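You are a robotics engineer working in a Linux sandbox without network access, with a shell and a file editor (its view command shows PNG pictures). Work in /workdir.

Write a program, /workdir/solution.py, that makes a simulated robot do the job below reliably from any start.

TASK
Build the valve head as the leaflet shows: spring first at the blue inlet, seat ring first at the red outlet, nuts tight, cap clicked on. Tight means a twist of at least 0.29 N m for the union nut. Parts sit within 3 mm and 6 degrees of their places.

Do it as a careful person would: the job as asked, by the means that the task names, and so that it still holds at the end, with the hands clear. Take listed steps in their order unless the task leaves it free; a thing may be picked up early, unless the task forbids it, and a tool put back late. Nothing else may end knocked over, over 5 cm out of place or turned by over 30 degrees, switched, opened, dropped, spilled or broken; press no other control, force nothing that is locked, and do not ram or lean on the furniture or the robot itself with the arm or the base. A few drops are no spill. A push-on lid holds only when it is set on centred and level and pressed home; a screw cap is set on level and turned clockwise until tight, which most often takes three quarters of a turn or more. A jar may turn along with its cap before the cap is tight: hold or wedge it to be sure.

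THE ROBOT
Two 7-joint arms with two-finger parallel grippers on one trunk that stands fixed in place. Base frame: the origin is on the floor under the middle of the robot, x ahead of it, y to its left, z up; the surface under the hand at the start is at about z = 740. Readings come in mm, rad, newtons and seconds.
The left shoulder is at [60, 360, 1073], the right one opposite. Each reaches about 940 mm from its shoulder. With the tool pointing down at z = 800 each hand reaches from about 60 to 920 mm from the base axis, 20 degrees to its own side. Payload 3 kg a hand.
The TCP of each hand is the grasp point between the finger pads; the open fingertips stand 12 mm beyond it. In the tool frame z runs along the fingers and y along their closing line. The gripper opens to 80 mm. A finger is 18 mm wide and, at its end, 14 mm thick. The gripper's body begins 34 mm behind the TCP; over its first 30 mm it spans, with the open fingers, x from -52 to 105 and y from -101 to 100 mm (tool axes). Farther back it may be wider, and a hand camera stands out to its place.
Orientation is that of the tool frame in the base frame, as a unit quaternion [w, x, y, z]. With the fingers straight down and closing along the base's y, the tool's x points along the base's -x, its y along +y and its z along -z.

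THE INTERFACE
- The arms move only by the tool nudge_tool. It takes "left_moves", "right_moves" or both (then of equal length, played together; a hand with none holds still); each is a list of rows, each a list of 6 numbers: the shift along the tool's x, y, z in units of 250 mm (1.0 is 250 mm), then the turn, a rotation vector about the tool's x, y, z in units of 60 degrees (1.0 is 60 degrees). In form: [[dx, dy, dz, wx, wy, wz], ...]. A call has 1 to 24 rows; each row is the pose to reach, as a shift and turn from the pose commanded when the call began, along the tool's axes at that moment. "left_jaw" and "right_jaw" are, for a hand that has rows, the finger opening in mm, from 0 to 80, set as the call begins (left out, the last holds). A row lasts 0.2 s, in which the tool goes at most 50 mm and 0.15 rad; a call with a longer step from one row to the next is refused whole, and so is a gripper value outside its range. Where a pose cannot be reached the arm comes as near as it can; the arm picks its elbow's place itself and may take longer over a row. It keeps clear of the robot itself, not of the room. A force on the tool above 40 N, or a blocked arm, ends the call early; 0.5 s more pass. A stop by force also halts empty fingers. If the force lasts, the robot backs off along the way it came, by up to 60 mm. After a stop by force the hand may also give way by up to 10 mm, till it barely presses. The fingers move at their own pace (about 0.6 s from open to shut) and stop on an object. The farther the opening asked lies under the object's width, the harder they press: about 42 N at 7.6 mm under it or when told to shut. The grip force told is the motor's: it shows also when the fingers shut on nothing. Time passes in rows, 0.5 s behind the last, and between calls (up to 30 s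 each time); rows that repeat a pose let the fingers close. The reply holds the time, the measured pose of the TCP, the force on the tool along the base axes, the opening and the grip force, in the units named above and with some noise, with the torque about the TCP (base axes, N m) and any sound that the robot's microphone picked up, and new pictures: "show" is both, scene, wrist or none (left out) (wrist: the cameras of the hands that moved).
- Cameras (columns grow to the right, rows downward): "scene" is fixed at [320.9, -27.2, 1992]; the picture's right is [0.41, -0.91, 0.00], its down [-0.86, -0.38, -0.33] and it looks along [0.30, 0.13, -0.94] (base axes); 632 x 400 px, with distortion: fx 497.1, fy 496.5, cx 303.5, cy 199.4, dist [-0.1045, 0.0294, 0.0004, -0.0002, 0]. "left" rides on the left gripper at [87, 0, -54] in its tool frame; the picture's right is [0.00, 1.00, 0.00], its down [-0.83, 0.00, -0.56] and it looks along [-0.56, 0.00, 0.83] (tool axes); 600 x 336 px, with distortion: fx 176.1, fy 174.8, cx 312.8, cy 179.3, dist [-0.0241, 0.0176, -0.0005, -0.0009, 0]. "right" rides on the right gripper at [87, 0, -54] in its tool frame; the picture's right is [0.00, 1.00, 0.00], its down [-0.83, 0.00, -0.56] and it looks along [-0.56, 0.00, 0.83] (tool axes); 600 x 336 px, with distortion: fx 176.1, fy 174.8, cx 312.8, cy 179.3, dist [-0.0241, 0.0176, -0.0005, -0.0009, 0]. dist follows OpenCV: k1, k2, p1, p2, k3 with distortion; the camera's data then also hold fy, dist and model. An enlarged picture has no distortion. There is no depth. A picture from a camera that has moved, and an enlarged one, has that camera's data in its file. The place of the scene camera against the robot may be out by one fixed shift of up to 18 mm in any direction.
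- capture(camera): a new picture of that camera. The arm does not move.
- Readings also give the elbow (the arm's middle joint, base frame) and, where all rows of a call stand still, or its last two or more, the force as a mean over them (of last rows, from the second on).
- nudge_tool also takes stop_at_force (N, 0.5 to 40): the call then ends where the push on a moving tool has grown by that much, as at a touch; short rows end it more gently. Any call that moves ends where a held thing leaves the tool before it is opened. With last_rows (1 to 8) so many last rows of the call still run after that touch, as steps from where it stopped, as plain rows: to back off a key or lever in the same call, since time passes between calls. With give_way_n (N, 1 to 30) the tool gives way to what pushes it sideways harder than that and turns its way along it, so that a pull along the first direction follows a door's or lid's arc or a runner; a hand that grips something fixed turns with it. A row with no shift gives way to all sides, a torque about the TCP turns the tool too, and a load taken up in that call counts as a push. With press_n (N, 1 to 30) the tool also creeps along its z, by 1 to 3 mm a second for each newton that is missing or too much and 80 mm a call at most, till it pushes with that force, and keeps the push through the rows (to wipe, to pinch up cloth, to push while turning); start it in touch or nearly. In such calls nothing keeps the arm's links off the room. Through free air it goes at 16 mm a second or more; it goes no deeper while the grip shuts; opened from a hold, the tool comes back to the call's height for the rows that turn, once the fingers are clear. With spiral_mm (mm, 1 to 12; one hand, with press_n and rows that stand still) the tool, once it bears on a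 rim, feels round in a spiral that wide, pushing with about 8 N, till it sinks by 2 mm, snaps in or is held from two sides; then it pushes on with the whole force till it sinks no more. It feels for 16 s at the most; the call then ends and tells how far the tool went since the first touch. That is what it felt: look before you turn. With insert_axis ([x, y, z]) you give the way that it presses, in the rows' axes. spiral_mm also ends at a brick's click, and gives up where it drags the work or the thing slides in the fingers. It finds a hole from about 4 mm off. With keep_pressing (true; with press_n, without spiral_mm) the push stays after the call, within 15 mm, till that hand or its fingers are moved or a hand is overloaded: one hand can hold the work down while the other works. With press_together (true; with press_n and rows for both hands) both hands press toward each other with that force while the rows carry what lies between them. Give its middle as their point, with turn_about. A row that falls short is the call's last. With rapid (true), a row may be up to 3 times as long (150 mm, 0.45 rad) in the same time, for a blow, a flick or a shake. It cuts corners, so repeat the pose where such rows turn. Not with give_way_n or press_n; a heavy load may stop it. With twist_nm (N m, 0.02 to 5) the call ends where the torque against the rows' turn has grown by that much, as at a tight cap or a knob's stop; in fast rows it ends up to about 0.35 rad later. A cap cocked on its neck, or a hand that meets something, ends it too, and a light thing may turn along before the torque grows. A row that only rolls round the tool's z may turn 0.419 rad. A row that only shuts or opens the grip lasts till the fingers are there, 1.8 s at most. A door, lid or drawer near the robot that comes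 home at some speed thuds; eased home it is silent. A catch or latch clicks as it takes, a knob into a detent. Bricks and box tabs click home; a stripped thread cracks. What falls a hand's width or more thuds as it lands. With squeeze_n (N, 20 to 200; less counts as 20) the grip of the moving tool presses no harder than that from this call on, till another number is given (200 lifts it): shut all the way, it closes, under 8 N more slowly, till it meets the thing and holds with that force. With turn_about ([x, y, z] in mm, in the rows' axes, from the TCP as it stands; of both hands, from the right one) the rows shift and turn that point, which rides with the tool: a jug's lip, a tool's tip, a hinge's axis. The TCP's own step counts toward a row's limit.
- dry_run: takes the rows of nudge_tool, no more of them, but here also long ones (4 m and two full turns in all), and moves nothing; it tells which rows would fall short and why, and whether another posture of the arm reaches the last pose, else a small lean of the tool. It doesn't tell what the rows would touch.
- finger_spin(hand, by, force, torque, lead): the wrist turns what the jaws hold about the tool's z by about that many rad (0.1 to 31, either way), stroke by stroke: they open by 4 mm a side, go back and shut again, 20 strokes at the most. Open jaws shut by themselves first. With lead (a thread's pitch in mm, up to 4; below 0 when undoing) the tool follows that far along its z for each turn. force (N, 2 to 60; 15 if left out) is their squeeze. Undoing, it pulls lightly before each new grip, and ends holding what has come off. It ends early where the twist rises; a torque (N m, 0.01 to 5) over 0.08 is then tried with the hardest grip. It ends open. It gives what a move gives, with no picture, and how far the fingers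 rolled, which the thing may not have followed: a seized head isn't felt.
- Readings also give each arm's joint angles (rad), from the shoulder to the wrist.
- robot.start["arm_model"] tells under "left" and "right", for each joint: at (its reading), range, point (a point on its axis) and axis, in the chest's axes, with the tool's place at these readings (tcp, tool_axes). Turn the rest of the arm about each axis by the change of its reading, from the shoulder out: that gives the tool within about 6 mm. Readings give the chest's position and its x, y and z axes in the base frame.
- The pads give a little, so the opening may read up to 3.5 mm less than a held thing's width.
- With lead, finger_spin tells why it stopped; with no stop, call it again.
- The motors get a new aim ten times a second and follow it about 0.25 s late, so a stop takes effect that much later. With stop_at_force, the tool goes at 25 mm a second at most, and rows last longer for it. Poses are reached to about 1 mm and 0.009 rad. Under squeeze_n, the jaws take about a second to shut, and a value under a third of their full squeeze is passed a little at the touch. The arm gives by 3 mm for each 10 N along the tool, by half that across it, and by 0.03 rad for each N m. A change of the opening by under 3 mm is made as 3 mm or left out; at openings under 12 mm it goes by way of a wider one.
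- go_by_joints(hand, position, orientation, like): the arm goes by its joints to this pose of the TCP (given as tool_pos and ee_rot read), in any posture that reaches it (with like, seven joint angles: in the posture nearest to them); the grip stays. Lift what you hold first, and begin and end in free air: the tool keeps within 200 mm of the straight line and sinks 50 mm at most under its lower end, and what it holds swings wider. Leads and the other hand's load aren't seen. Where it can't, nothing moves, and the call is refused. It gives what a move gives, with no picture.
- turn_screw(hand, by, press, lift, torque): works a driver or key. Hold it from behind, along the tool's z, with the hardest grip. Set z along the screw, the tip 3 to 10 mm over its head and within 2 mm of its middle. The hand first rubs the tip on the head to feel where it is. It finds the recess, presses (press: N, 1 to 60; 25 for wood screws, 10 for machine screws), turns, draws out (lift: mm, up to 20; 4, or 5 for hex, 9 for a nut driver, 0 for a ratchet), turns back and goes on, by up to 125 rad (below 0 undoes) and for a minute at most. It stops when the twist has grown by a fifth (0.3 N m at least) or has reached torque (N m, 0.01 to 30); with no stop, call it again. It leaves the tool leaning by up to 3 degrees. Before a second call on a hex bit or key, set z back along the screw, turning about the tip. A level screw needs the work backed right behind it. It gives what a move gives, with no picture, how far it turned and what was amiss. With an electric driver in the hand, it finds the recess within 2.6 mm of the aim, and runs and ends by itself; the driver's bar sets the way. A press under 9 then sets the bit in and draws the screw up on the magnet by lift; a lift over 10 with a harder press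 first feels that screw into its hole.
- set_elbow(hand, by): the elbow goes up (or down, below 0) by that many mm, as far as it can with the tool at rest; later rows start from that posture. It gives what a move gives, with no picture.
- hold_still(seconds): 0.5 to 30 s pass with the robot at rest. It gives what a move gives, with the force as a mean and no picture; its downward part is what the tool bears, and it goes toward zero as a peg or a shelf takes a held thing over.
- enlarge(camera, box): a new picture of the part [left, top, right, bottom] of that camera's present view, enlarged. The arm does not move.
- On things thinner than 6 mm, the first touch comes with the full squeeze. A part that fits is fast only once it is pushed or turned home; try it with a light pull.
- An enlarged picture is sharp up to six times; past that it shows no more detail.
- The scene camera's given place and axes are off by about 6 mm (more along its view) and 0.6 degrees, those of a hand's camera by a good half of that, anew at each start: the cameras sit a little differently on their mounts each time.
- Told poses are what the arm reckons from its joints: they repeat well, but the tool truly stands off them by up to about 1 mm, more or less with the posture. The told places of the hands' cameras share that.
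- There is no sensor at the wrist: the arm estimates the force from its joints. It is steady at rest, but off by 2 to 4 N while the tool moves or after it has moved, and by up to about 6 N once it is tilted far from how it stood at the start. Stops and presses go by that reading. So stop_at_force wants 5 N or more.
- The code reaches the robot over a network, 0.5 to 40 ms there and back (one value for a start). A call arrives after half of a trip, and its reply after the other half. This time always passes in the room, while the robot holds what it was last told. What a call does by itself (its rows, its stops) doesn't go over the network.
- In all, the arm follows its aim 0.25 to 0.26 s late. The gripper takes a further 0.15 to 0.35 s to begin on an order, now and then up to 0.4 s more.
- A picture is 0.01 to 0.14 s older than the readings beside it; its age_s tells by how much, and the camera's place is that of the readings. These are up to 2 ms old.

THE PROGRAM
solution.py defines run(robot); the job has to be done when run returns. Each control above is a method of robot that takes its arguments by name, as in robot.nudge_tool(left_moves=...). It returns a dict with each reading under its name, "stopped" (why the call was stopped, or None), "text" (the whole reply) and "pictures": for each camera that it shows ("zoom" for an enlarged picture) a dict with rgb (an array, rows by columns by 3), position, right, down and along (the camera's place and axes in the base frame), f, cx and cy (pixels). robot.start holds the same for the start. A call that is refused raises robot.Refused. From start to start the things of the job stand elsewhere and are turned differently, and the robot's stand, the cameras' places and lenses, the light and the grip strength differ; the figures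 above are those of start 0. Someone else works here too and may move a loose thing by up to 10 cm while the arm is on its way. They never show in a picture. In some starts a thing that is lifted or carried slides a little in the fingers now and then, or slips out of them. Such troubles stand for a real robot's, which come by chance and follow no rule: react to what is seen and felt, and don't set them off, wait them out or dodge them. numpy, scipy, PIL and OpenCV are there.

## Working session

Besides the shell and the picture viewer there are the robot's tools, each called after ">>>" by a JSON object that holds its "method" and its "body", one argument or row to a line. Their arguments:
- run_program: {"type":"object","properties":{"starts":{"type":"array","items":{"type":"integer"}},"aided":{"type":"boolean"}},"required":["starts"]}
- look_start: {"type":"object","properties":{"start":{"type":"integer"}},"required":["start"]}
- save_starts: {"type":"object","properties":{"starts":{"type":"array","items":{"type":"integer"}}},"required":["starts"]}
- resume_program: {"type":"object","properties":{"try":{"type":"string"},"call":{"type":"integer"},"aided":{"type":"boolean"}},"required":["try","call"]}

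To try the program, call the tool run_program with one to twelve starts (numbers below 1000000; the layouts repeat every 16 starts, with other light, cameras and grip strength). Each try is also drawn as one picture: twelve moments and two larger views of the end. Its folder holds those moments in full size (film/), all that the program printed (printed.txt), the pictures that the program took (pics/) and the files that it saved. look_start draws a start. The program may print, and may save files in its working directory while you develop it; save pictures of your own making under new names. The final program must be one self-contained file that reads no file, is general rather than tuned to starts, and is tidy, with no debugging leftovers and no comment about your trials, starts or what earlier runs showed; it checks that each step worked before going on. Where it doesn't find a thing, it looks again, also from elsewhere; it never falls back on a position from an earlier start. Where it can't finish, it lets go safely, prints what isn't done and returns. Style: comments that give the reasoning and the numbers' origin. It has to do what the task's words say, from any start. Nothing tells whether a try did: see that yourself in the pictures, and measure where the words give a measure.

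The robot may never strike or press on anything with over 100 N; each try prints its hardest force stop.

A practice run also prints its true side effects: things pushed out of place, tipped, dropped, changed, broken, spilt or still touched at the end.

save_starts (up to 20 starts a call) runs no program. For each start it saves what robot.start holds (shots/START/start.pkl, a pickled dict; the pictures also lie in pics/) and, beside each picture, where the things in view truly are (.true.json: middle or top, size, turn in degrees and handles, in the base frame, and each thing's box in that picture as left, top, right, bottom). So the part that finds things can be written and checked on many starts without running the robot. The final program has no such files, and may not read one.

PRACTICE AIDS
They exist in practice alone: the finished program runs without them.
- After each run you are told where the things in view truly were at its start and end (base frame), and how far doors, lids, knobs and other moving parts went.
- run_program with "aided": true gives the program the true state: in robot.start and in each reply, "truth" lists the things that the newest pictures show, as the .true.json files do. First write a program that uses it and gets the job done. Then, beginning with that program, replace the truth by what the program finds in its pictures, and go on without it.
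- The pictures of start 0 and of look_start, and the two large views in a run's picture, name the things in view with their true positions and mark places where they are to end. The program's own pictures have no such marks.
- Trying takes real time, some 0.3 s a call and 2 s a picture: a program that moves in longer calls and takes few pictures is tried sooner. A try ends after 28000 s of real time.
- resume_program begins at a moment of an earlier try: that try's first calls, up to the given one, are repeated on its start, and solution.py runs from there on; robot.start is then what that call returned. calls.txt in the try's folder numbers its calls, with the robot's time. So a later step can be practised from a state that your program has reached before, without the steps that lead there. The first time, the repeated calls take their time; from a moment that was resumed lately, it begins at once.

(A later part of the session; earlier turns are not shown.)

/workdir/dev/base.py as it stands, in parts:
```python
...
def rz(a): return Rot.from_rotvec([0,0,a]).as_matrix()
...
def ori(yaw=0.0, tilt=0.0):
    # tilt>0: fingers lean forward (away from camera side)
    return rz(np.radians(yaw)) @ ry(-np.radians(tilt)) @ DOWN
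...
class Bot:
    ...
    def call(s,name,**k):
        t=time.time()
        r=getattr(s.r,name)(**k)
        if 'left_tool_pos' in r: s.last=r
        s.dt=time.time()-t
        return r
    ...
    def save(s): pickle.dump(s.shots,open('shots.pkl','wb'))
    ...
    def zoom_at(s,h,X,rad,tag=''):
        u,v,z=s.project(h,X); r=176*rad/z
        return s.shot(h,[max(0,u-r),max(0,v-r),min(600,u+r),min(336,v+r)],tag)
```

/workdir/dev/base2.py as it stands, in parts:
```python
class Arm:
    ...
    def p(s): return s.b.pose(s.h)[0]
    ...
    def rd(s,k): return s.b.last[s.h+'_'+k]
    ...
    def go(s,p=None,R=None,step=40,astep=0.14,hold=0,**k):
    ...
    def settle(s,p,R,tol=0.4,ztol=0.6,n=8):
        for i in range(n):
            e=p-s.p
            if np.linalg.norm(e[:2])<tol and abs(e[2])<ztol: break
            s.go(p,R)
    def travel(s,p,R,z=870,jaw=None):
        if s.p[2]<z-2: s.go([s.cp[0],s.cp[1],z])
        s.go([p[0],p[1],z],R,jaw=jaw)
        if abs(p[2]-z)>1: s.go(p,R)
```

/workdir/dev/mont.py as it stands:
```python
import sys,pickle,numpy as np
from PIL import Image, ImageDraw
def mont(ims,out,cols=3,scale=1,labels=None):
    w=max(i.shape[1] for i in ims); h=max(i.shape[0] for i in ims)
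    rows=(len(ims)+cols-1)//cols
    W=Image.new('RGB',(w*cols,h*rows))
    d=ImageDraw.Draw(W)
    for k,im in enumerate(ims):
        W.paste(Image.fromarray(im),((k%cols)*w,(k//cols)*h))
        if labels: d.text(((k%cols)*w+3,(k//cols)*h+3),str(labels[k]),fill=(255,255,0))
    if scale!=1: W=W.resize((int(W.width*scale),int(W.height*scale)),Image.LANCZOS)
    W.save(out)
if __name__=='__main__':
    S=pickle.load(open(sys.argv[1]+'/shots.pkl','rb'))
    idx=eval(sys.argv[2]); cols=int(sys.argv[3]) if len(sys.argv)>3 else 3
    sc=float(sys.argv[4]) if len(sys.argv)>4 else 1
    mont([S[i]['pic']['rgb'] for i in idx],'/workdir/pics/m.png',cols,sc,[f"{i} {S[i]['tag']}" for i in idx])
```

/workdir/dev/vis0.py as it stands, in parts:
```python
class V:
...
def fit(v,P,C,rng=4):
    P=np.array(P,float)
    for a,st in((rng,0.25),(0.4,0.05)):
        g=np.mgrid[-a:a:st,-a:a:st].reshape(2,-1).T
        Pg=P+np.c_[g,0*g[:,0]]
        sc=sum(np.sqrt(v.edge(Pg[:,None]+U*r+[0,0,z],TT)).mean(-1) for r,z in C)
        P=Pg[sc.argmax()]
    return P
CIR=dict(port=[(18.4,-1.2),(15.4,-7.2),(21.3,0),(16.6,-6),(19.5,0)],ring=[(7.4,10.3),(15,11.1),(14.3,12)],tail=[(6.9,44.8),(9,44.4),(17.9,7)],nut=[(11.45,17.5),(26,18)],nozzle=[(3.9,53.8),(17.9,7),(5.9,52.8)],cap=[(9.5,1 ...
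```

>>> {"method": "resume_program", "body": {
  "try": "runs/012_start2",
  "call": 395,
  "aided": true
}}

```text
start 2: the program ran to its end; ended at 563 s after 31 calls; force stops 0; side effects: head nut0 is still touched; picture: runs/013_start2/film.png
truly, at the start (base frame, mm): valve head body middle [574.0, 56.0, 773.0], turned -116.0 degrees; valve spring middle [434.0, 72.0, 750.0], turned 17.0 degrees; valve ball middle [601.0, 333.0, 751.0], turned 6.0 degrees; seat ring middle [611.0, 210.0, 746.0], turned -80.0 degrees; red gasket middle [735.0, 116.0, 756.0], turned -76.0 degrees; seat ring middle [670.0, 285.0, 746.0], turned -76.0 degrees; valve ball middle [766.0, 287.0, 751.0], turned -7.0 degrees; valve spring middle [508.0, 204.0, 750.0], turned -90.0 degrees; red gasket middle [736.0, 23.0, 756.0], turned -98.0 degrees; barbed hose tail middle [707.0, 208.0, 762.0], turned -104.0 degrees; filling nozzle middle [803.0, 399.0, 767.0], turned -13.0 degrees; union nut middle [450.0, 289.0, 749.0], turned 91.0 degrees; union nut middle [548.0, 428.0, 749.0], turned -156.0 degrees; nozzle cap middle [725.0, 355.0, 750.0], turned -86.0 degrees; coil nut middle [567.0, -207.0, 746.0], turned -90.0 degrees; coil nut middle [642.0, -207.0, 746.0], turned -90.0 degrees
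truly, at the end (base frame, mm): valve head body middle [572.0, 56.0, 773.0], turned -124.0 degrees; barbed hose tail middle [592.0, 99.0, 827.0], turned -138.0 degrees; filling nozzle middle [540.0, 22.0, 831.0], turned -53.0 degrees; union nut middle [592.0, 99.0, 807.0], turned 39.0 degrees; union nut middle [541.0, 22.0, 809.0], turned 87.0 degrees; nozzle cap middle [725.0, 355.0, 750.0], turned -86.0 degrees; coil nut middle [567.0, -207.0, 746.0], turned -90.0 degrees; coil nut middle [642.0, -207.0, 746.0], turned -90.0 degrees; valve head leaflet middle [938.0, 130.0, 873.0], turned -90.0 degrees; coil nut middle [717.0, -207.0, 746.0], turned -90.0 degrees; blue valve middle [692.0, -367.0, 773.0], turned -90.0 degrees; yellow valve middle [692.0, -287.0, 773.0], turned -90.0 degrees; black gasket middle [782.0, -372.0, 756.0], turned -90.0 degrees; black gasket middle [782.0, -432.0, 756.0], turned -90.0 degrees
{'f': 734.7, 'cx': 301.8, 'cy': 181.6} (332, 600, 3)
[591.6  98.6 798. ]
mv t=546.1 e [0.1 0.1 0.3] a [-0.2 -0.2  0. ] z 832.3 gap 70.4 0.0 F [-0.5, 0.8, -0.3] T [-0.06, -0.09, 0.1] []
mv t=546.9 e [-0.2  0.2 -0.2] a [-0.2 -0.2  0. ] z 823.8 gap 70.4 0.1 F [-0.5, 1.6, -1.1] T [-0.05, -0.1, 0.14] []
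## before [('body', 576, 55, 773, 0, -117.0), ('nut', 591, 99, 807, 0, 48.0)]
mv t=549.6 e [-0.1  0.4 -0.1] a [ 0.1 -0.1  0. ] z 823.8 gap 53.1 36.6 F [-0.2, 1.7, -1.0] T [-0.05, -0.07, 0.12] []
## gripped [('body', 576, 55, 773, 0, -117.0), ('nut', 591, 99, 807, 0, 48.0)]
mv t=551.0 e [-0.   0.4 -0. ] a [ 0.1 -0.1  0.5] z 823.9 gap 52.8 36.5 F [1.1, 1.7, -0.9] T [-0.07, 0.07, 0.34] []
## q7 0.86 [('body', 576, 55, 773, 0, -117.0), ('nut', 591, 99, 807, 0, 48.0)]
mv t=552.3 e [ 0.1  0.4 -0. ] a [ 0.1 -0.1  0.3] z 823.9 gap 52.5 35.5 F [1.0, 1.9, -0.6] T [-0.08, 0.06, 0.27] []
## q7 0.827 [('body', 576, 55, 773, 0, -117.0), ('nut', 591, 99, 807, 0, 48.0)]
mv t=553.6 e [ 0.2  0.4 -0. ] a [-0.  -0.1  0.8] z 823.9 gap 52.5 35.1 F [0.6, 1.5, -0.7] T [-0.05, 0.09, 0.49] []
## q7 0.803 [('body', 576, 55, 773, 0, -117.0), ('nut', 591, 99, 807, 0, 48.0)]
mv t=554.9 e [ 0.2  0.4 -0. ] a [-0.1  0.   1. ] z 823.9 gap 52.5 35.1 F [0.5, 0.7, -0.3] T [0.26, 0.02, 0.8] []
## q7 0.773 [('body', 576, 55, 773, 0, -117.0), ('nut', 591, 99, 807, 0, 47.0)]
mv t=556.2 e [ 0.3  0.4 -0. ] a [-0.1  0.   1.2] z 823.9 gap 52.5 35.1 F [0.5, 0.4, -0.3] T [0.3, 0.05, 0.7] []
## q7 0.745 [('body', 576, 55, 773, 0, -117.0), ('nut', 591, 99, 807, 0, 46.0)]
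mv t=557.5 e [0.6 0.3 0.2] a [-0.2  0.   0.9] z 824.1 gap 52.5 34.9 F [1.8, 0.8, -0.7] T [-0.45, 0.09, 0.6] []
## q7 0.71 [('body', 576, 55, 773, 0, -118.0), ('nut', 591, 99, 807, 0, 45.0)]
mv t=558.9 e [0.8 0.  0.2] a [ 0.2 -0.2  0.9] z 824.1 gap 52.8 35.8 F [2.0, 0.1, -0.8] T [0.39, 0.03, 0.85] []
## q7 0.686 [('body', 575, 55, 773, 0, -119.0), ('nut', 592, 99, 807, 0, 43.0)]
mv t=560.2 e [0.1 0.  0.2] a [ 0.2 -0.2  0.9] z 824.1 gap 52.8 35.9 F [0.4, 0.8, -1.0] T [0.0, 0.13, 0.77] []
## q7 0.653 [('body', 573, 56, 773, 0, -121.0), ('nut', 591, 99, 807, 0, 42.0)]
mv t=561.5 e [ 0.5 -0.1  0.2] a [0.1 0.3 1.2] z 824.1 gap 52.8 35.5 F [1.1, 1.0, -1.3] T [-0.49, 0.2, 0.41] []
## q7 0.621 [('body', 573, 56, 773, 0, -122.0), ('nut', 591, 99, 807, 0, 40.0)]
mv t=562.8 e [ 0.6 -0.5  0.3] a [-0.1  0.2  0.9] z 824.2 gap 52.8 35.7 F [4.4, -0.4, -1.5] T [0.36, 0.12, 0.69] []
## q7 0.586 [('body', 572, 56, 773, 0, -124.0), ('nut', 592, 99, 807, 0, 39.0)]
```

```bash
cd /workdir; grep -n "SPIN" runs/012_start2/printed.txt | cut -c1-420
cat > dev/e11.py <<'EOF'
CAL=np.array([-2.6,0.51,-2.79,-0.08,0.24,-0.23])
def run(robot):
    b=Bot(robot); b.call('hold_still',seconds=0.5); h='left'; a=Arm(b,h)
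    def T():
        return b.call('capture',camera='left')['truth']
    def report(tag,p):
        print('##',tag,[(t['name'].split()[-1],*map(int,t['centre']),t['tilt'],t['yaw']) for t in T() if (np.hypot(*(t['centre'][:2]-p[:2]))<30 and t['name'] in('union nut','nozzle cap')) or 'body' in t['name']])
    nuts=[np.array(t['centre'],float) for t in T() if t['name']=='union nut']
    P=max(nuts,key=lambda p:p[2]); P[2]=800
    R=ori(60)
    a.travel(P+[0,0,90],R,z=900,jaw=66)
    P=fit(V(b.zoom_at(h,P+[0,0,9],36,'nut'),CAL),P,CIR['nut'],2); print(P)
    G=np.r_[P[:2],825]
    a.go(G+[0,0,8],R); a.go(G,R,stop_at_force=8); a.settle(G,R)
    for s in (0.5,2):
        print('TQ',s,[b.call('hold_still',seconds=s)['left_torque'][2] for i in range(8)])
    report('before',P)
    for st in range(5):
        a.go(jaw=0,hold=7,squeeze_n=60,free=False)
        for k in range(8):
            a.go(R=a.cR@rz(np.radians(15)),hold=1,free=False,quiet=True)
            tq=[b.call('hold_still',seconds=0.5)['left_torque'][2] for i in range(4)]
            report(f'q7 {a.rd("joint angles")[6]} {np.mean(tq):.2f} {a.rd("ft_force")}',P)
            if np.mean(tq)>0.35: break
        else:
            a.go(jaw=64,hold=4,free=False); a.go(G,R); a.settle(G,R); continue
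        break
    for k in range(12):
        a.go(R=a.cR@rz(np.radians(3)),hold=2,free=False,press_n=25,keep_pressing=True)
        tq=[b.call('hold_still',seconds=0.5)['left_torque'][2] for i in range(4)]
        report(f'P q7 {a.rd("joint angles")[6]} {np.mean(tq):.2f} {a.rd("ft_force")} {a.p}',P)
EOF
cat dev/base.py dev/base2.py dev/vis0.py dev/e11.py > solution.py
```

```text
33:SPIN 254.6 10.65118145942688 [587.3 100.3 828.7] -2.548 68.8 [0.04, 0.0, -0.03] ['fingers rolled: 3.002', 'strokes: 2'] ['stopped', 'text', 'clock', 'chest position', 'chest axes', 'fingers rolled', 'strokes', 'truth', 'pictures']
35:SPIN 278.5 17.709415912628174 [588.   99.9 827.8] -2.433 68.8 [0.18, 0.05, -0.04] ['fingers rolled: 3.002', 'strokes: 3'] ['stopped', 'text', 'clock', 'chest position', 'chest axes', 'fingers rolled', 'strokes', 'truth', 'pictures']
37:SPIN 295.0 11.616848707199097 [588.   99.1 827. ] -3.252 68.5 [0.12, 0.1, -0.06] ['fingers rolled: 3.002', 'strokes: 2'] ['stopped', 'text', 'clock', 'chest position', 'chest axes', 'fingers rolled', 'strokes', 'truth', 'pictures']
39:SPIN 319.2 17.937325954437256 [588.   99.6 826.5] -3.128 68.2 [0.2, 0.06, -0.14] ['fingers rolled: 3.002', 'strokes: 3'] ['stopped', 'text', 'clock', 'chest position', 'chest axes', 'fingers rolled', 'strokes', 'truth', 'pictures']
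41:SPIN 344.1 24.438487768173218 [588.2 100.  826.1] -3.009 67.5 [0.03, 0.07, 0.07] ['fingers rolled: 3.002', 'strokes: 3'] ['stopped', 'text', 'clock', 'chest position', 'chest axes', 'fingers rolled', 'strokes', 'truth', 'pictures']
43:SPIN 368.7 25.07924795150757 [588.3  99.8 825.7] -2.894 67.2 [0.16, -0.05, -0.09] ['fingers rolled: 3.002', 'strokes: 3'] ['stopped', 'text', 'clock', 'chest position', 'chest axes', 'fingers rolled', 'strokes', 'truth', 'pictures']
45:SPIN 399.1 26.610311269760132 [588.1  99.8 826.7] -2.11 67.5 [0.17, 0.08, 0.07] ['fingers rolled: 2.077', 'strokes: 3', 'stopped: the twist at the wrist rose to the torque asked for'] ['stopped', 'text', 'clock', 'chest position', 'chest axes', 'fingers rolled', 'strokes', 'truth', 'pictures']
```

>>> {"method": "resume_program", "body": {
  "try": "runs/012_start2",
  "call": 395,
  "aided": true
}}

```text
start 2: the program ran to its end; ended at 772 s after 242 calls; force stops 0; side effects: head nut1 is still touched; picture: runs/014_start2/film.png
truly, at the start (base frame, mm): valve head body middle [574.0, 56.0, 773.0], turned -116.0 degrees; valve spring middle [434.0, 72.0, 750.0], turned 17.0 degrees; valve ball middle [601.0, 333.0, 751.0], turned 6.0 degrees; seat ring middle [611.0, 210.0, 746.0], turned -80.0 degrees; red gasket middle [735.0, 116.0, 756.0], turned -76.0 degrees; seat ring middle [670.0, 285.0, 746.0], turned -76.0 degrees; valve ball middle [766.0, 287.0, 751.0], turned -7.0 degrees; valve spring middle [508.0, 204.0, 750.0], turned -90.0 degrees; red gasket middle [736.0, 23.0, 756.0], turned -98.0 degrees; barbed hose tail middle [707.0, 208.0, 762.0], turned -104.0 degrees; filling nozzle middle [803.0, 399.0, 767.0], turned -13.0 degrees; union nut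 middle [450.0, 289.0, 749.0], turned 91.0 degrees; union nut middle [548.0, 428.0, 749.0], turned -156.0 degrees; nozzle cap middle [725.0, 355.0, 750.0], turned -86.0 degrees; coil nut middle [567.0, -207.0, 746.0], turned -90.0 degrees; coil nut middle [642.0, -207.0, 746.0], turned -90.0 degrees
truly, at the end (base frame, mm): valve head body middle [577.0, 53.0, 773.0], turned -121.0 degrees; barbed hose tail middle [595.0, 96.0, 827.0], turned -136.0 degrees; filling nozzle middle [546.0, 18.0, 831.0], turned -52.0 degrees; union nut middle [595.0, 96.0, 807.0], turned 44.0 degrees; union nut middle [547.0, 18.0, 807.0], turned 148.0 degrees; coil nut middle [567.0, -207.0, 746.0], turned -90.0 degrees; coil nut middle [642.0, -207.0, 746.0], turned -90.0 degrees; coil nut middle [717.0, -207.0, 746.0], turned -90.0 degrees; yellow valve middle [692.0, -287.0, 773.0], turned -90.0 degrees; blue valve middle [692.0, -367.0, 773.0], turned -90.0 degrees; valve head leaflet middle [938.0, 130.0, 873.0], turned -90.0 degrees; black gasket middle [782.0, -312.0, 756.0], turned -90.0 degrees; black gasket middle [782.0, -372.0, 756.0], turned -90.0 degrees; black gasket middle [782.0, -432.0, 756.0], turned -90.0 degrees
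25.7] [550.8  16.8 824. ] [('body', 578, 54, 773, 0, -120.0), ('nut', 549, 17, 807, 0, 155.0)]
mv t=721.7 e [ 1.  -0.4 -0.1] a [-0.  -0.2 -0.3] z 824.0 gap 52.8 36.7 F [-2.7, 6.4, 24.1] T [0.21, 0.21, 0.35] []
## P q7 0.637 0.26 [-2.6, 6.4, 24.2] [551.7  16.4 824. ] [('body', 578, 54, 773, 0, -120.0), ('nut', 549, 17, 807, 0, 155.0)]
mv t=726.9 e [ 0.9 -0.3  0.1] a [-0.1 -0.2  0. ] z 824.1 gap 52.5 35.6 F [-1.9, 5.6, 24.9] T [0.27, 0.16, 0.32] []
## P q7 0.59 0.21 [-1.5, 4.6, 24.9] [552.6  16.1 824.1] [('body', 578, 54, 773, 0, -120.0), ('nut', 549, 17, 807, 0, 155.0)]
mv t=732.0 e [ 0.4 -0.3  0. ] a [-0.1  0.   0.5] z 824.1 gap 52.5 35.8 F [-1.8, 4.5, 24.6] T [0.22, 0.26, 0.66] []
## P q7 0.545 -0.25 [-2.4, 5.3, 25.4] [553.   15.8 824.1] [('body', 578, 54, 773, 0, -120.0), ('nut', 549, 17, 807, 0, 155.0)]
mv t=737.1 e [ 0.1 -0.2  0. ] a [-0.  -0.1  0.8] z 824.1 gap 52.5 34.8 F [0.4, 3.8, 23.6] T [0.15, 0.21, 0.69] []
## P q7 0.51 0.51 [0.3, 5.4, 25.6] [553.2  15.6 824.1] [('body', 578, 54, 773, 0, -120.0), ('nut', 549, 17, 807, 0, 153.0)]
mv t=742.3 e [ 0.5 -0.4  0.1] a [-0.   0.  -0.1] z 824.2 gap 52.5 35.8 F [1.2, 4.3, 23.3] T [0.67, -0.24, 1.16] []
## P q7 0.461 0.61 [0.4, 4.8, 26.0] [553.7  15.1 824.1] [('body', 578, 53, 773, 0, -120.0), ('nut', 549, 17, 807, 0, 151.0)]
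mv t=747.4 e [ 0.5 -0.5 -0.2] a [-0.  -0.1 -0. ] z 824.0 gap 52.8 36.2 F [3.2, 0.5, 22.5] T [0.31, -0.02, 1.13] []
## P q7 0.417 0.31 [0.7, 2.7, 27.4] [554.1  14.6 823.9] [('body', 578, 53, 773, 0, -120.0), ('nut', 549, 17, 807, 0, 150.0)]
mv t=752.5 e [ 1.  -0.8  0.2] a [ 0.   0.1 -0. ] z 824.2 gap 52.8 37.3 F [4.6, 0.8, 24.6] T [-0.5, 0.54, 0.6] []
## P q7 0.367 0.84 [5.2, -0.4, 23.8] [555.1  13.9 824.1] [('body', 578, 53, 773, 0, -120.0), ('nut', 549, 17, 807, 0, 150.0)]
mv t=757.6 e [ 0.4 -0.8  0. ] a [-0.   0.   0.2] z 824.2 gap 53.1 37.4 F [7.4, -2.2, 23.5] T [0.22, -0.01, 1.11] []
## P q7 0.321 0.58 [6.9, -1.9, 23.3] [555.   13.2 824.1] [('body', 578, 53, 773, 0, -121.0), ('nut', 548, 17, 807, 0, 149.0)]
mv t=762.8 e [ 0.2 -1.  -0.1] a [-0.1 -0.3 -0.3] z 824.1 gap 53.1 37.1 F [8.2, -2.3, 24.0] T [0.09, 0.15, 0.73] []
## P q7 0.271 0.17 [7.9, -1.7, 25.7] [555.7  11.9 824. ] [('body', 577, 53, 773, 0, -121.0), ('nut', 548, 17, 807, 0, 148.0)]
mv t=767.9 e [ 0.3 -1.   0.1] a [ 0.   0.1 -0.3] z 824.2 gap 52.5 35.6 F [9.3, -7.4, 22.4] T [0.18, -0.01, 0.73] []
## P q7 0.223 0.40 [8.5, -6.9, 22.9] [555.6  11.  823.9] [('body', 577, 53, 773, 0, -121.0), ('nut', 547, 18, 807, 0, 148.0)]
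```

View /workdir/start0/pics/000_scene.png

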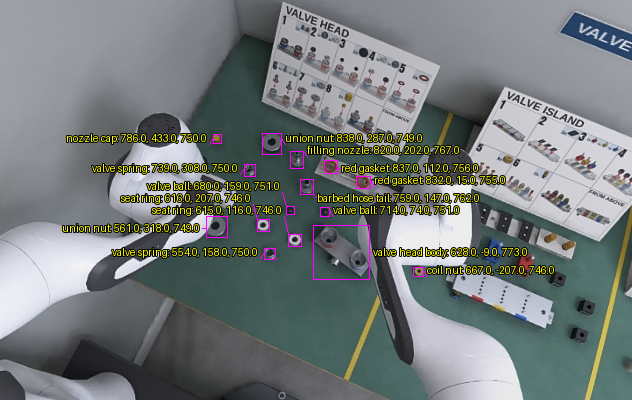

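```bash
cd /workdir; grep -E "^(TQ|##)" runs/014_start2/printed.txt | cut -c1-200 | head -60; grep "^mv" runs/014_start2/printed.txt | sed -n 20,48p | cut -c1-170
```

```text
TQ 0.5 [0.04, 0.03, 0.02, 0.03, 0.02, 0.05, 0.03, 0.05]
TQ 2 [0.05, 0.06, 0.04, 0.03, 0.03, 0.03, 0.03, 0.02]
## before [('body', 576, 55, 773, 0, -117.0), ('nut', 549, 18, 809, 0, 94.0)]
## q7 1.468 0.13 [0.5, 0.4, -0.6] [('body', 576, 55, 773, 0, -117.0), ('nut', 549, 18, 809, 0, 79.0)]
## q7 1.237 0.09 [0.2, -0.3, 0.0] [('body', 576, 55, 773, 0, -117.0), ('nut', 549, 18, 809, 0, 64.0)]
## q7 0.993 0.06 [-2.0, 0.3, -0.8] [('body', 576, 55, 773, 0, -117.0), ('nut', 549, 18, 809, 0, 48.0)]
## q7 0.761 0.00 [-0.8, 1.7, -0.4] [('body', 576, 55, 773, 0, -117.0), ('nut', 549, 18, 809, 0, 33.0)]
## q7 0.529 -0.06 [-3.0, 2.1, 0.2] [('body', 576, 55, 773, 0, -117.0), ('nut', 549, 18, 809, 0, 18.0)]
## q7 0.316 0.02 [-2.2, 4.2, 0.1] [('body', 576, 55, 773, 0, -117.0), ('nut', 549, 18, 808, 0, 4.0)]
## q7 0.08 0.05 [-3.0, 3.0, 0.4] [('body', 576, 55, 773, 0, -117.0), ('nut', 549, 18, 808, 0, -11.0)]
## q7 -0.15 0.12 [0.3, 1.6, -0.6] [('body', 576, 55, 773, 0, -117.0), ('nut', 549, 18, 808, 0, -26.0)]
## q7 1.457 -0.07 [0.3, -0.6, -1.9] [('body', 576, 55, 773, 0, -117.0), ('nut', 548, 18, 808, 0, -41.0)]
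## q7 1.225 -0.05 [-0.2, 0.5, -0.2] [('body', 576, 55, 773, 0, -117.0), ('nut', 548, 18, 808, 0, -56.0)]
## q7 1.011 0.02 [0.1, -0.3, -0.5] [('body', 576, 55, 773, 0, -117.0), ('nut', 548, 18, 808, 0, -71.0)]
## q7 0.773 0.06 [1.1, -0.7, -0.2] [('body', 576, 55, 773, 0, -117.0), ('nut', 548, 18, 808, 0, -86.0)]
## q7 0.539 0.00 [-0.1, 1.4, 0.2] [('body', 576, 55, 773, 0, -117.0), ('nut', 548, 18, 808, 0, -101.0)]
## q7 0.307 0.04 [0.6, 0.0, -0.6] [('body', 576, 55, 773, 0, -117.0), ('nut', 548, 18, 808, 0, -116.0)]
## q7 0.073 -0.07 [-0.1, -0.2, -0.6] [('body', 576, 55, 773, 0, -117.0), ('nut', 548, 18, 808, 0, -131.0)]
## q7 -0.155 -0.16 [-0.3, -1.1, -0.7] [('body', 576, 55, 773, 0, -117.0), ('nut', 548, 18, 808, 0, -146.0)]
## q7 1.466 -0.17 [0.4, 0.4, -0.6] [('body', 576, 55, 773, 0, -117.0), ('nut', 548, 18, 808, 0, -161.0)]
## q7 1.236 -0.02 [-0.7, 0.4, 0.9] [('body', 576, 55, 773, 0, -117.0), ('nut', 548, 18, 807, 0, -176.0)]
## q7 1.005 0.16 [-1.6, 2.3, -0.5] [('body', 576, 55, 773, 0, -117.0), ('nut', 548, 18, 807, 0, 169.0)]
## q7 0.773 0.43 [0.1, 1.9, -0.7] [('body', 578, 54, 773, 0, -120.0), ('nut', 549, 18, 807, 0, 156.0)]
## P q7 0.73 0.43 [-8.3, 8.3, 26.2] [549.6  17.  824.2] [('body', 578, 54, 773, 0, -120.0), ('nut', 549, 17, 807, 0, 156.0)]
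## P q7 0.684 0.44 [-5.9, 7.5, 25.7] [550.8  16.8 824. ] [('body', 578, 54, 773, 0, -120.0), ('nut', 549, 17, 807, 0, 155.0)]
## P q7 0.637 0.26 [-2.6, 6.4, 24.2] [551.7  16.4 824. ] [('body', 578, 54, 773, 0, -120.0), ('nut', 549, 17, 807, 0, 155.0)]
## P q7 0.59 0.21 [-1.5, 4.6, 24.9] [552.6  16.1 824.1] [('body', 578, 54, 773, 0, -120.0), ('nut', 549, 17, 807, 0, 155.0)]
## P q7 0.545 -0.25 [-2.4, 5.3, 25.4] [553.   15.8 824.1] [('body', 578, 54, 773, 0, -120.0), ('nut', 549, 17, 807, 0, 155.0)]
## P q7 0.51 0.51 [0.3, 5.4, 25.6] [553.2  15.6 824.1] [('body', 578, 54, 773, 0, -120.0), ('nut', 549, 17, 807, 0, 153.0)]
## P q7 0.461 0.61 [0.4, 4.8, 26.0] [553.7  15.1 824.1] [('body', 578, 53, 773, 0, -120.0), ('nut', 549, 17, 807, 0, 151.0)]
## P q7 0.417 0.31 [0.7, 2.7, 27.4] [554.1  14.6 823.9] [('body', 578, 53, 773, 0, -120.0), ('nut', 549, 17, 807, 0, 150.0)]
## P q7 0.367 0.84 [5.2, -0.4, 23.8] [555.1  13.9 824.1] [('body', 578, 53, 773, 0, -120.0), ('nut', 549, 17, 807, 0, 150.0)]
## P q7 0.321 0.58 [6.9, -1.9, 23.3] [555.   13.2 824.1] [('body', 578, 53, 773, 0, -121.0), ('nut', 548, 17, 807, 0, 149.0)]
## P q7 0.271 0.17 [7.9, -1.7, 25.7] [555.7  11.9 824. ] [('body', 577, 53, 773, 0, -121.0), ('nut', 548, 17, 807, 0, 148.0)]
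## P q7 0.223 0.40 [8.5, -6.9, 22.9] [555.6  11.  823.9] [('body', 577, 53, 773, 0, -121.0), ('nut', 547, 18, 807, 0, 148.0)]
mv t=610.9 e [-0.4  0.7 -0.5] a [ 0.1  0.1 -0.1] z 824.4 gap 52.8 36.9 F [-2.5, 4.5, 0.1] T [0.05, 0.0, -0.07] []
mv t=616.1 e [-0.2  0.8 -0.5] a [ 0.   0.1 -0.3] z 824.4 gap 52.8 37.0 F [-3.5, 3.1, 0.4] T [0.24, 0.04, 0.0] []
mv t=621.2 e [ 0.   0.9 -0.7] a [ 0.1 -0.1 -0.1] z 824.2 gap 52.8 36.4 F [-0.2, 1.8, -0.5] T [0.28, 0.04, 0.1] []
mv t=627.1 e [0.5 0.1 0.2] a [ 0.1 -0.1 -0.2] z 825.1 gap 63.7 0.0 F [-0.2, -0.8, -1.0] T [0.27, 0.13, 0.06] []
mv t=630.6 e [ 0.1 -0.4  0.1] a [-0.1 -0.1  0.2] z 825.1 gap 63.7 0.0 F [-0.2, 0.2, -0.3] T [0.15, 0.07, -0.11] []
mv t=631.4 e [ 0.1 -0.6  0. ] a [-0.1 -0.1 -0.1] z 825.0 gap 63.7 0.0 F [-0.3, 0.1, -0.2] T [0.14, 0.05, -0.14] []
mv t=632.1 e [-0.5  0.7  0.3] a [-0.1 -0.1 -0.1] z 825.3 gap 63.7 0.0 F [-0.3, 0.2, -0.4] T [0.15, 0.0, -0.12] []
mv t=632.8 e [-0.5  0.6  0.3] a [-0.1 -0.1 -0.1] z 825.3 gap 63.7 0.1 F [-0.3, 0.2, -0.4] T [0.14, 0.0, -0.13] []
mv t=633.5 e [0.6 0.4 0.1] a [ 0.  -0.  -0.1] z 825.1 gap 63.7 0.0 F [-0.4, 0.4, -0.6] T [0.14, -0.05, -0.15] []
mv t=634.2 e [ 0.1 -0.5  0.2] a [-0.1 -0.1 -0.1] z 825.2 gap 63.7 0.1 F [-0.3, 0.2, -0.2] T [0.19, -0.01, -0.14] []
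mv t=634.9 e [ 0.1 -0.4  0.2] a [ 0.  -0.  -0.1] z 825.2 gap 63.7 0.0 F [-0.3, 0.4, -0.3] T [0.18, 0.0, -0.14] []
mv t=635.6 e [ 0.1 -0.4  0.2] a [-0.1 -0.1 -0.1] z 825.2 gap 63.7 0.0 F [-0.2, 0.3, -0.2] T [0.17, 0.02, -0.15] []
mv t=636.3 e [ 0.1 -0.4  0.2] a [-0.1 -0.1 -0.1] z 825.2 gap 63.7 0.1 F [-0.1, 0.3, -0.3] T [0.18, 0.03, -0.14] []
mv t=638.9 e [-0.1  0.5  0.1] a [ 0.   0.  -0.1] z 825.2 gap 53.1 37.4 F [0.0, 0.4, -0.1] T [0.17, 0.01, -0.1] []
mv t=640.0 e [-0.1  0.5  0. ] a [-0.1 -0.  -0. ] z 825.1 gap 53.1 37.0 F [0.2, -0.6, -2.0] T [0.16, 0.0, -0.07] []
mv t=645.1 e [-0.2  0.5 -0.1] a [-0.1  0.1 -0.1] z 825.0 gap 53.1 37.2 F [-0.1, 0.8, -0.3] T [0.06, -0.04, -0.06] []
mv t=650.2 e [-0.2  0.5 -0.1] a [-0.1  0.   0.2] z 825.0 gap 53.1 36.8 F [0.5, 0.4, -0.4] T [0.13, 0.05, 0.01] []
mv t=655.4 e [-0.2  0.5 -0.2] a [-0.1  0.   0. ] z 824.9 gap 53.1 37.0 F [0.4, -0.4, 0.1] T [0.17, 0.13, 0.11] []
mv t=660.5 e [-0.3  0.5 -0.3] a [-0.1  0.  -0.1] z 824.8 gap 53.1 37.2 F [0.4, 0.6, -0.3] T [0.1, 0.01, 0.0] []
mv t=665.6 e [-0.3  0.5 -0.4] a [-0.1  0.   0. ] z 824.7 gap 53.1 36.2 F [-0.2, -0.3, 0.0] T [-0.03, 0.17, 0.01] []
mv t=670.8 e [-0.3  0.5 -0.4] a [-0.1  0.1  0. ] z 824.7 gap 53.1 36.8 F [-0.1, 0.0, -1.2] T [0.24, -0.1, -0.1] []
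mv t=675.9 e [-0.2  0.4 -0.6] a [-0.1  0.1  0.2] z 824.5 gap 53.1 36.2 F [-0.8, -0.9, -0.3] T [0.31, -0.13, -0.22] []
mv t=681.6 e [-0.2  0.4 -0.6] a [-0.   0.2 -0.2] z 824.5 gap 64.0 0.1 F [-0.1, -0.8, -0.7] T [0.26, -0.13, -0.16] []
mv t=685.1 e [ 0.1  0.4 -0.3] a [-0.  -0.   0.3] z 824.7 gap 64.0 0.1 F [0.7, -0.8, -0.3] T [0.3, 0.12, -0.04] []
mv t=685.8 e [-0.1  0.  -0.6] a [-0.  -0.   0.1] z 824.4 gap 64.0 0.0 F [0.7, -1.2, -0.6] T [0.33, 0.13, -0.02] []
mv t=686.5 e [-0.1  0.  -0.5] a [-0.  -0.   0.1] z 824.5 gap 64.0 0.0 F [0.8, -1.2, -0.7] T [0.34, 0.14, -0.02] []
mv t=689.1 e [-0.2  0.1 -0.4] a [-0.  -0.   0.1] z 824.5 gap 52.8 37.7 F [0.7, -1.1, -0.6] T [0.32, 0.14, -0.02] []
mv t=690.2 e [-0.3  0.1 -0.5] a [ 0.   0.  -0.3] z 824.4 gap 52.8 37.5 F [0.4, 0.6, -0.4] T [0.16, -0.03, -0.18] []
mv t=696.1 e [-0.3  0.2 -0.6] a [ 0.  0. -0.] z 824.3 gap 52.8 37.0 F [-0.7, 0.6, 1.0] T [0.09, -0.11, -0.06] []
```

```bash
cd /workdir; cat > dev/e12.py <<'EOF'
CAL=np.array([-2.6,0.51,-2.79,-0.08,0.24,-0.23])
def run(robot):
    b=Bot(robot); b.call('hold_still',seconds=0.5); h='left'; a=Arm(b,h)
    def T():
        return b.call('capture',camera='left')['truth']
    def report(tag):
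        print('##',tag,[(t['name'].split()[-1],*map(int,t['centre']),t['tilt'],t['yaw']) for t in T() if t['name'] in('nozzle cap','filling nozzle') or 'body' in t['name']])
    a.go(jaw=70,hold=4); a.go([a.cp[0],a.cp[1],920])
    N=np.array([547,18,804.]); R=ori(-26)
    P=np.array([725,355,740.]); Rg=ori(0)
    a.travel(P+[0,0,65],Rg,z=920,jaw=44)
    P=fit(V(b.zoom_at(h,P+[0,0,9],30,'cap'),CAL),P,CIR['cap'],2)
    G=P+[0,0,12+6]
    a.go(G+[0,0,8],Rg); a.go(G,Rg,stop_at_force=8); a.settle(G,Rg,0.6,0.4)
    a.go(jaw=0,hold=7,squeeze_n=20,free=False)
    off=Rg.T@(P-a.p); off[1]=0
    a.go([a.cp[0],a.cp[1],930])
    v=V(b.zoom_at(h,a.p+Rg@off+[0,0,9],30,'held'),CAL)
    a.travel(N+[20,-7,120],R,z=930)
    N=fit(V(b.zoom_at(h,N+[0,0,40],40,'nozzle'),CAL),N,CIR['nozzle'][::2],3); print(N)
    Q=N+[0,0,54]-R@off
    a.go(Q+[0,0,4],R); a.settle(Q+[0,0,4],R)
    b.zoom_at(h,N+[0,0,55],30,'above')
    a.go(Q+[0,0,-25],R,step=1.5,stop_at_force=5,free=False)
    print('cap bottom',(a.p+a.R@off)[2]); report('touch')
    b.zoom_at(h,N+[0,0,50],30,'touch')
    for k in range(10):
        r=a.go(a.cp+[0,0,-1.0],hold=2,free=False); report('push')
        if a.rd('ft_force')[2]>30: break
    b.zoom_at(h,N+[0,0,50],30,'pushed')
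    a.go(a.cp+[0,0,k+3],hold=2,free=False); report('pull')
    a.go(jaw=40,hold=4,free=False); a.go([a.cp[0],a.cp[1],930]); report('end')
    a.go(N+[30,-10,90],ori(-26,25))
    b.zoom_at(h,N+[0,0,40],40,'after')
    b.save()
EOF
cat dev/base.py dev/base2.py dev/vis0.py dev/e12.py > solution.py; grep -n . runs/014_start2/calls.txt | tail -2
```

```text
636:636 771.9 s hold_still
637:637 771.9 s capture
```

>>> {"method": "resume_program", "body": {
  "try": "runs/014_start2",
  "call": 637,
  "aided": true
}}

```text
start 2: the program ran to its end; ended at 814 s after 53 calls; force stops 1, the hardest at 40 N; side effects: none; picture: runs/015_start2/film.png
truly, at the start (base frame, mm): valve head body middle [574.0, 56.0, 773.0], turned -116.0 degrees; valve spring middle [434.0, 72.0, 750.0], turned 17.0 degrees; valve ball middle [601.0, 333.0, 751.0], turned 6.0 degrees; seat ring middle [611.0, 210.0, 746.0], turned -80.0 degrees; red gasket middle [735.0, 116.0, 756.0], turned -76.0 degrees; seat ring middle [670.0, 285.0, 746.0], turned -76.0 degrees; valve ball middle [766.0, 287.0, 751.0], turned -7.0 degrees; valve spring middle [508.0, 204.0, 750.0], turned -90.0 degrees; red gasket middle [736.0, 23.0, 756.0], turned -98.0 degrees; barbed hose tail middle [707.0, 208.0, 762.0], turned -104.0 degrees; filling nozzle middle [803.0, 399.0, 767.0], turned -13.0 degrees; union nut middle [450.0, 289.0, 749.0], turned 91.0 degrees; union nut middle [548.0, 428.0, 749.0], turned -156.0 degrees; nozzle cap middle [725.0, 355.0, 750.0], turned -86.0 degrees; coil nut middle [567.0, -207.0, 746.0], turned -90.0 degrees; coil nut middle [642.0, -207.0, 746.0], turned -90.0 degrees
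truly, at the end (base frame, mm): valve head body middle [577.0, 53.0, 773.0], turned -121.0 degrees; barbed hose tail middle [596.0, 96.0, 827.0], turned -136.0 degrees; filling nozzle middle [547.0, 18.0, 831.0], turned -52.0 degrees; union nut middle [595.0, 96.0, 807.0], turned 44.0 degrees; union nut middle [547.0, 18.0, 807.0], turned 148.0 degrees; nozzle cap middle [740.0, 437.0, 750.0], turned -68.0 degrees; coil nut middle [567.0, -207.0, 746.0], turned -90.0 degrees; coil nut middle [642.0, -207.0, 746.0], turned -90.0 degrees; coil nut middle [717.0, -207.0, 746.0], turned -90.0 degrees; yellow valve middle [692.0, -287.0, 773.0], turned -90.0 degrees; valve head leaflet middle [938.0, 130.0, 873.0], turned -90.0 degrees; blue valve middle [692.0, -367.0, 773.0], turned -90.0 degrees; black gasket middle [782.0, -312.0, 756.0], turned -90.0 degrees; black gasket middle [782.0, -372.0, 756.0], turned -90.0 degrees; black gasket middle [782.0, -432.0, 756.0], turned -90.0 degrees
0.0 28.1 F [-2.8, 2.5, 11.6] T [0.16, 0.1, 0.1] ['stops so far: 1, the hardest at 40 N']
## push [('body', 577, 53, 773, 0, -121.0), ('nozzle', 546, 18, 831, 0, -52.0), ('cap', 740, 437, 750, 0, -68.0)]
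mv t=804.0 e [0.1 0.  6. ] a [ 0.1 -0.1  0. ] z 870.0 gap 0.0 28.8 F [-3.5, 2.9, 13.6] T [0.18, 0.11, 0.09] ['stops so far: 1, the hardest at 40 N']
## push [('body', 577, 53, 773, 0, -121.0), ('nozzle', 546, 18, 831, 0, -52.0), ('cap', 740, 437, 750, 0, -68.0)]
mv t=805.1 e [ 0.2 -0.1  7. ] a [ 0.1 -0.1  0. ] z 870.0 gap 0.0 28.8 F [-4.2, 3.5, 15.8] T [0.19, 0.11, 0.1] ['stops so far: 1, the hardest at 40 N']
## push [('body', 577, 53, 773, 0, -121.0), ('nozzle', 547, 18, 831, 0, -52.0), ('cap', 740, 437, 750, 0, -68.0)]
mv t=806.3 e [ 0.2 -0.1  8. ] a [ 0.1 -0.1  0. ] z 870.0 gap 0.0 28.4 F [-4.6, 4.0, 17.9] T [0.2, 0.16, 0.09] ['stops so far: 1, the hardest at 40 N']
## push [('body', 577, 53, 773, 0, -121.0), ('nozzle', 547, 18, 831, 0, -52.0), ('cap', 740, 437, 750, 0, -68.0)]
mv t=807.4 e [ 0.3 -0.2  8.9] a [ 0.1 -0.1  0. ] z 869.9 gap 0.0 28.9 F [-5.4, 4.5, 20.2] T [0.21, 0.16, 0.11] ['stops so far: 1, the hardest at 40 N']
## push [('body', 577, 53, 773, 0, -121.0), ('nozzle', 547, 18, 831, 0, -52.0), ('cap', 740, 437, 750, 0, -68.0)]
mv t=808.5 e [ 0.2 -0.2 10. ] a [ 0.1 -0.2  0. ] z 870.0 gap 0.0 28.6 F [-3.7, 3.9, 21.4] T [0.22, 0.17, 0.13] ['stops so far: 1, the hardest at 40 N']
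## push [('body', 577, 53, 773, 0, -121.0), ('nozzle', 547, 18, 831, 0, -52.0), ('cap', 740, 437, 750, 0, -68.0)]
shot 5 pushed real 0.4 {'f': 578.4, 'cx': 299.7, 'cy': -9.1} (332, 600, 3)
mv t=809.7 e [-0.9  0.5  0. ] a [0. 0. 0.] z 872.0 gap 0.0 28.9 F [1.4, -0.2, -0.1] T [0.14, 0.12, 0.02] ['stops so far: 1, the hardest at 40 N']
## pull [('body', 577, 53, 773, 0, -121.0), ('nozzle', 547, 18, 831, 0, -52.0), ('cap', 740, 437, 750, 0, -68.0)]
mv t=811.6 e [-0.9  0.5  0. ] a [0. 0. 0.] z 872.0 gap 40.0 0.1 F [1.3, -0.2, -0.2] T [0.13, 0.12, 0.0] ['stops so far: 1, the hardest at 40 N']
mv t=812.5 e [-0.8 -0.5  0.2] a [-0.  -0.1  0. ] z 930.2 gap 40.0 0.0 F [0.4, 0.6, -0.7] T [0.08, 0.1, -0.03] ['stops so far: 1, the hardest at 40 N']
## end [('body', 577, 53, 773, 0, -121.0), ('nozzle', 547, 18, 831, 0, -52.0), ('cap', 740, 437, 750, 0, -68.0)]
mv t=813.8 e [-0.2 -0.6  0. ] a [ 0.3 -0.1 -0.2] z 894.0 gap 40.0 0.1 F [-1.7, 1.0, -0.6] T [-0.01, -0.2, 0.05] ['stops so far: 1, the hardest at 40 N']
shot 6 after real 0.3 {'f': 377.6, 'cx': 316.2, 'cy': 237.4} (332, 600, 3)
```

```bash
cd /workdir; cut -c1-260 runs/015_start2/printed.txt | tail -50; python dev/mont.py runs/015_start2 "range(7)" 3 1
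```

```text
shot 0 cap real 0.3 {'f': 759.7, 'cx': 301.4, 'cy': 105.0} (332, 600, 3)
mv t=780.3 e [ 0.5  0.1 -1.1] a [ 0.  -0.1  0.1] z 764.9 gap 44.5 0.1 F [-0.1, 0.5, -0.5] T [0.08, 0.15, -0.08] ['stops so far: 1, the hardest at 40 N']
mv t=781.1 e [ 0.5  0.1 -1. ] a [ 0.  -0.1  0.1] z 757.0 gap 44.5 0.0 F [-0.7, -0.6, -0.3] T [0.23, 0.05, -0.06] ['stops so far: 1, the hardest at 40 N']
mv t=781.9 e [ 0.4  0.1 -0.9] a [ 0.  -0.1  0.1] z 757.1 gap 44.5 0.0 F [-0.8, -0.6, -0.3] T [0.21, 0.03, -0.06] ['stops so far: 1, the hardest at 40 N']
mv t=782.6 e [0.5 0.1 0.3] a [ 0.  -0.1  0.1] z 758.3 gap 44.5 0.1 F [-0.8, -0.5, -0.9] T [0.21, 0.06, -0.09] ['stops so far: 1, the hardest at 40 N']
mv t=786.3 e [0.3 0.  0.1] a [ 0.  -0.1  0.1] z 758.2 gap 0.0 28.1 F [-0.9, -0.6, -0.8] T [0.21, 0.06, -0.12] ['stops so far: 1, the hardest at 40 N']
mv t=787.8 e [-0.2  0.7 -0.8] a [ 0.  -0.1  0.1] z 929.2 gap 0.0 28.8 F [1.4, 0.9, -0.2] T [0.04, 0.1, 0.0] ['stops so far: 1, the hardest at 40 N']
shot 1 held real 0.3 {'f': 548.6, 'cx': 299.6, 'cy': -32.9} (332, 600, 3)
mv t=790.3 e [-1.4  0.7  0.5] a [ 0.   0.1 -0.2] z 930.5 gap 0.0 29.0 F [0.8, 1.4, 0.1] T [0.09, 0.17, 0.05] ['stops so far: 1, the hardest at 40 N']
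mv t=791.0 e [-0.3  0.7  1. ] a [-0.1  0.1 -0.2] z 925.0 gap 0.0 28.4 F [0.5, 0.7, 0.5] T [0.02, 0.01, 0.17] ['stops so far: 1, the hardest at 40 N']
shot 2 nozzle real 0.3 {'f': 612.4, 'cx': 311.6, 'cy': 250.7} (332, 600, 3)
[546.95  17.05 804.  ]
mv t=792.0 e [-0.3  0.5  0.7] a [-0.1  0.1 -0.2] z 880.9 gap 0.0 28.6 F [1.1, 0.7, 0.2] T [0.14, 0.12, -0.12] ['stops so far: 1, the hardest at 40 N']
mv t=792.7 e [-0.5  0.6  0.8] a [-0.1  0.1 -0.2] z 881.0 gap 0.0 28.3 F [1.3, 0.8, 0.2] T [0.13, 0.14, -0.13] ['stops so far: 1, the hardest at 40 N']
mv t=793.4 e [-0.5  0.4 -0.3] a [-0.1  0.1 -0.2] z 879.9 gap 0.0 29.0 F [1.2, 0.6, 0.4] T [0.14, 0.14, -0.13] ['stops so far: 1, the hardest at 40 N']
mv t=794.1 e [-0.4  0.4 -0.2] a [-0.1  0.1 -0.2] z 880.0 gap 0.0 28.3 F [1.3, 0.7, 0.3] T [0.13, 0.14, -0.13] ['stops so far: 1, the hardest at 40 N']
mv t=794.8 e [ 0.3 -0.1  0. ] a [-0.1  0.1  0.3] z 880.2 gap 0.0 28.8 F [1.4, 0.6, 0.0] T [0.03, 0.15, -0.1] ['stops so far: 1, the hardest at 40 N']
shot 3 above real 0.3 {'f': 603.7, 'cx': 299.9, 'cy': 5.0} (332, 600, 3)
mv t=797.3 e [ 0.3 -0.1 18.8] a [-0.1  0.1  0.3] z 870.0 gap 0.0 28.5 F [0.6, -0.1, 0.6] T [0.12, 0.06, 0.11] ['stops so far: 1, the hardest at 40 N', "stopped in row 10 (left hand): the force on the tool changed by as much as was asked; the commanded pose now
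cap bottom 851.8007505668004
## touch [('body', 577, 53, 773, 0, -121.0), ('nozzle', 546, 18, 831, 0, -52.0), ('cap', 740, 437, 750, 0, -68.0)]
shot 4 touch real 0.3 {'f': 579.1, 'cx': 299.9, 'cy': -10.6} (332, 600, 3)
mv t=798.4 e [0. 0. 1.] a [0. 0. 0.] z 870.0 gap 0.0 28.5 F [0.1, 0.3, 3.0] T [0.12, 0.06, 0.11] ['stops so far: 1, the hardest at 40 N']
## push [('body', 577, 53, 773, 0, -121.0), ('nozzle', 546, 18, 831, 0, -52.0), ('cap', 740, 437, 750, 0, -68.0)]
mv t=799.5 e [0.1 0.  2. ] a [-0.  -0.1  0. ] z 870.0 gap 0.0 28.7 F [-0.7, 0.8, 5.2] T [0.14, 0.06, 0.11] ['stops so far: 1, the hardest at 40 N']
## push [('body', 577, 53, 773, 0, -121.0), ('nozzle', 546, 18, 831, 0, -52.0), ('cap', 740, 437, 750, 0, -68.0)]
mv t=800.6 e [0.1 0.  3. ] a [-0.  -0.1  0. ] z 870.0 gap 0.0 28.6 F [-1.4, 1.4, 7.4] T [0.16, 0.07, 0.11] ['stops so far: 1, the hardest at 40 N']
## push [('body', 577, 53, 773, 0, -121.0), ('nozzle', 546, 18, 831, 0, -52.0), ('cap', 740, 437, 750, 0, -68.0)]
mv t=801.8 e [0.1 0.  4. ] a [-0.  -0.1  0. ] z 870.0 gap 0.0 28.7 F [-2.1, 2.0, 9.5] T [0.14, 0.09, 0.1] ['stops so far: 1, the hardest at 40 N']
## push [('body', 577, 53, 773, 0, -121.0), ('nozzle', 546, 18, 831, 0, -52.0), ('cap', 740, 437, 750, 0, -68.0)]
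mv t=802.9 e [0.1 0.  5. ] a [ 0.1 -0.1  0. ] z 870.0 gap 0.0 28.1 F [-2.8, 2.5, 11.6] T [0.16, 0.1, 0.1] ['stops so far: 1, the hardest at 40 N']
## push [('body', 577, 53, 773, 0, -121.0), ('nozzle', 546, 18, 831, 0, -52.0), ('cap', 740, 437, 750, 0, -68.0)]
mv t=804.0 e [0.1 0.  6. ] a [ 0.1 -0.1  0. ] z 870.0 gap 0.0 28.8 F [-3.5, 2.9, 13.6] T [0.18, 0.11, 0.09] ['stops so far: 1, the hardest at 40 N']
## push [('body', 577, 53, 773, 0, -121.0), ('nozzle', 546, 18, 831, 0, -52.0), ('cap', 740, 437, 750, 0, -68.0)]
mv t=805.1 e [ 0.2 -0.1  7. ] a [ 0.1 -0.1  0. ] z 870.0 gap 0.0 28.8 F [-4.2, 3.5, 15.8] T [0.19, 0.11, 0.1] ['stops so far: 1, the hardest at 40 N']
## push [('body', 577, 53, 773, 0, -121.0), ('nozzle', 547, 18, 831, 0, -52.0), ('cap', 740, 437, 750, 0, -68.0)]
mv t=806.3 e [ 0.2 -0.1  8. ] a [ 0.1 -0.1  0. ] z 870.0 gap 0.0 28.4 F [-4.6, 4.0, 17.9] T [0.2, 0.16, 0.09] ['stops so far: 1, the hardest at 40 N']
## push [('body', 577, 53, 773, 0, -121.0), ('nozzle', 547, 18, 831, 0, -52.0), ('cap', 740, 437, 750, 0, -68.0)]
mv t=807.4 e [ 0.3 -0.2  8.9] a [ 0.1 -0.1  0. ] z 869.9 gap 0.0 28.9 F [-5.4, 4.5, 20.2] T [0.21, 0.16, 0.11] ['stops so far: 1, the hardest at 40 N']
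## push [('body', 577, 53, 773, 0, -121.0), ('nozzle', 547, 18, 831, 0, -52.0), ('cap', 740, 437, 750, 0, -68.0)]
mv t=808.5 e [ 0.2 -0.2 10. ] a [ 0.1 -0.2  0. ] z 870.0 gap 0.0 28.6 F [-3.7, 3.9, 21.4] T [0.22, 0.17, 0.13] ['stops so far: 1, the hardest at 40 N']
## push [('body', 577, 53, 773, 0, -121.0), ('nozzle', 547, 18, 831, 0, -52.0), ('cap', 740, 437, 750, 0, -68.0)]
shot 5 pushed real 0.4 {'f': 578.4, 'cx': 299.7, 'cy': -9.1} (332, 600, 3)
mv t=809.7 e [-0.9  0.5  0. ] a [0. 0. 0.] z 872.0 gap 0.0 28.9 F [1.4, -0.2, -0.1] T [0.14, 0.12, 0.02] ['stops so far: 1, the hardest at 40 N']
## pull [('body', 577, 53, 773, 0, -121.0), ('nozzle', 547, 18, 831, 0, -52.0), ('cap', 740, 437, 750, 0, -68.0)]
mv t=811.6 e [-0.9  0.5  0. ] a [0. 0. 0.] z 872.0 gap 40.0 0.1 F [1.3, -0.2, -0.2] T [0.13, 0.12, 0.0] ['stops so far: 1, the hardest at 40 N']
mv t=812.5 e [-0.8 -0.5  0.2] a [-0.  -0.1  0. ] z 930.2 gap 40.0 0.0 F [0.4, 0.6, -0.7] T [0.08, 0.1, -0.03] ['stops so far: 1, the hardest at 40 N']
## end [('body', 577, 53, 773, 0, -121.0), ('nozzle', 547, 18, 831, 0, -52.0), ('cap', 740, 437, 750, 0, -68.0)]
mv t=813.8 e [-0.2 -0.6  0. ] a [ 0.3 -0.1 -0.2] z 894.0 gap 40.0 0.1 F [-1.7, 1.0, -0.6] T [-0.01, -0.2, 0.05] ['stops so far: 1, the hardest at 40 N']
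shot 6 after real 0.3 {'f': 377.6, 'cx': 316.2, 'cy': 237.4} (332, 600, 3)
```

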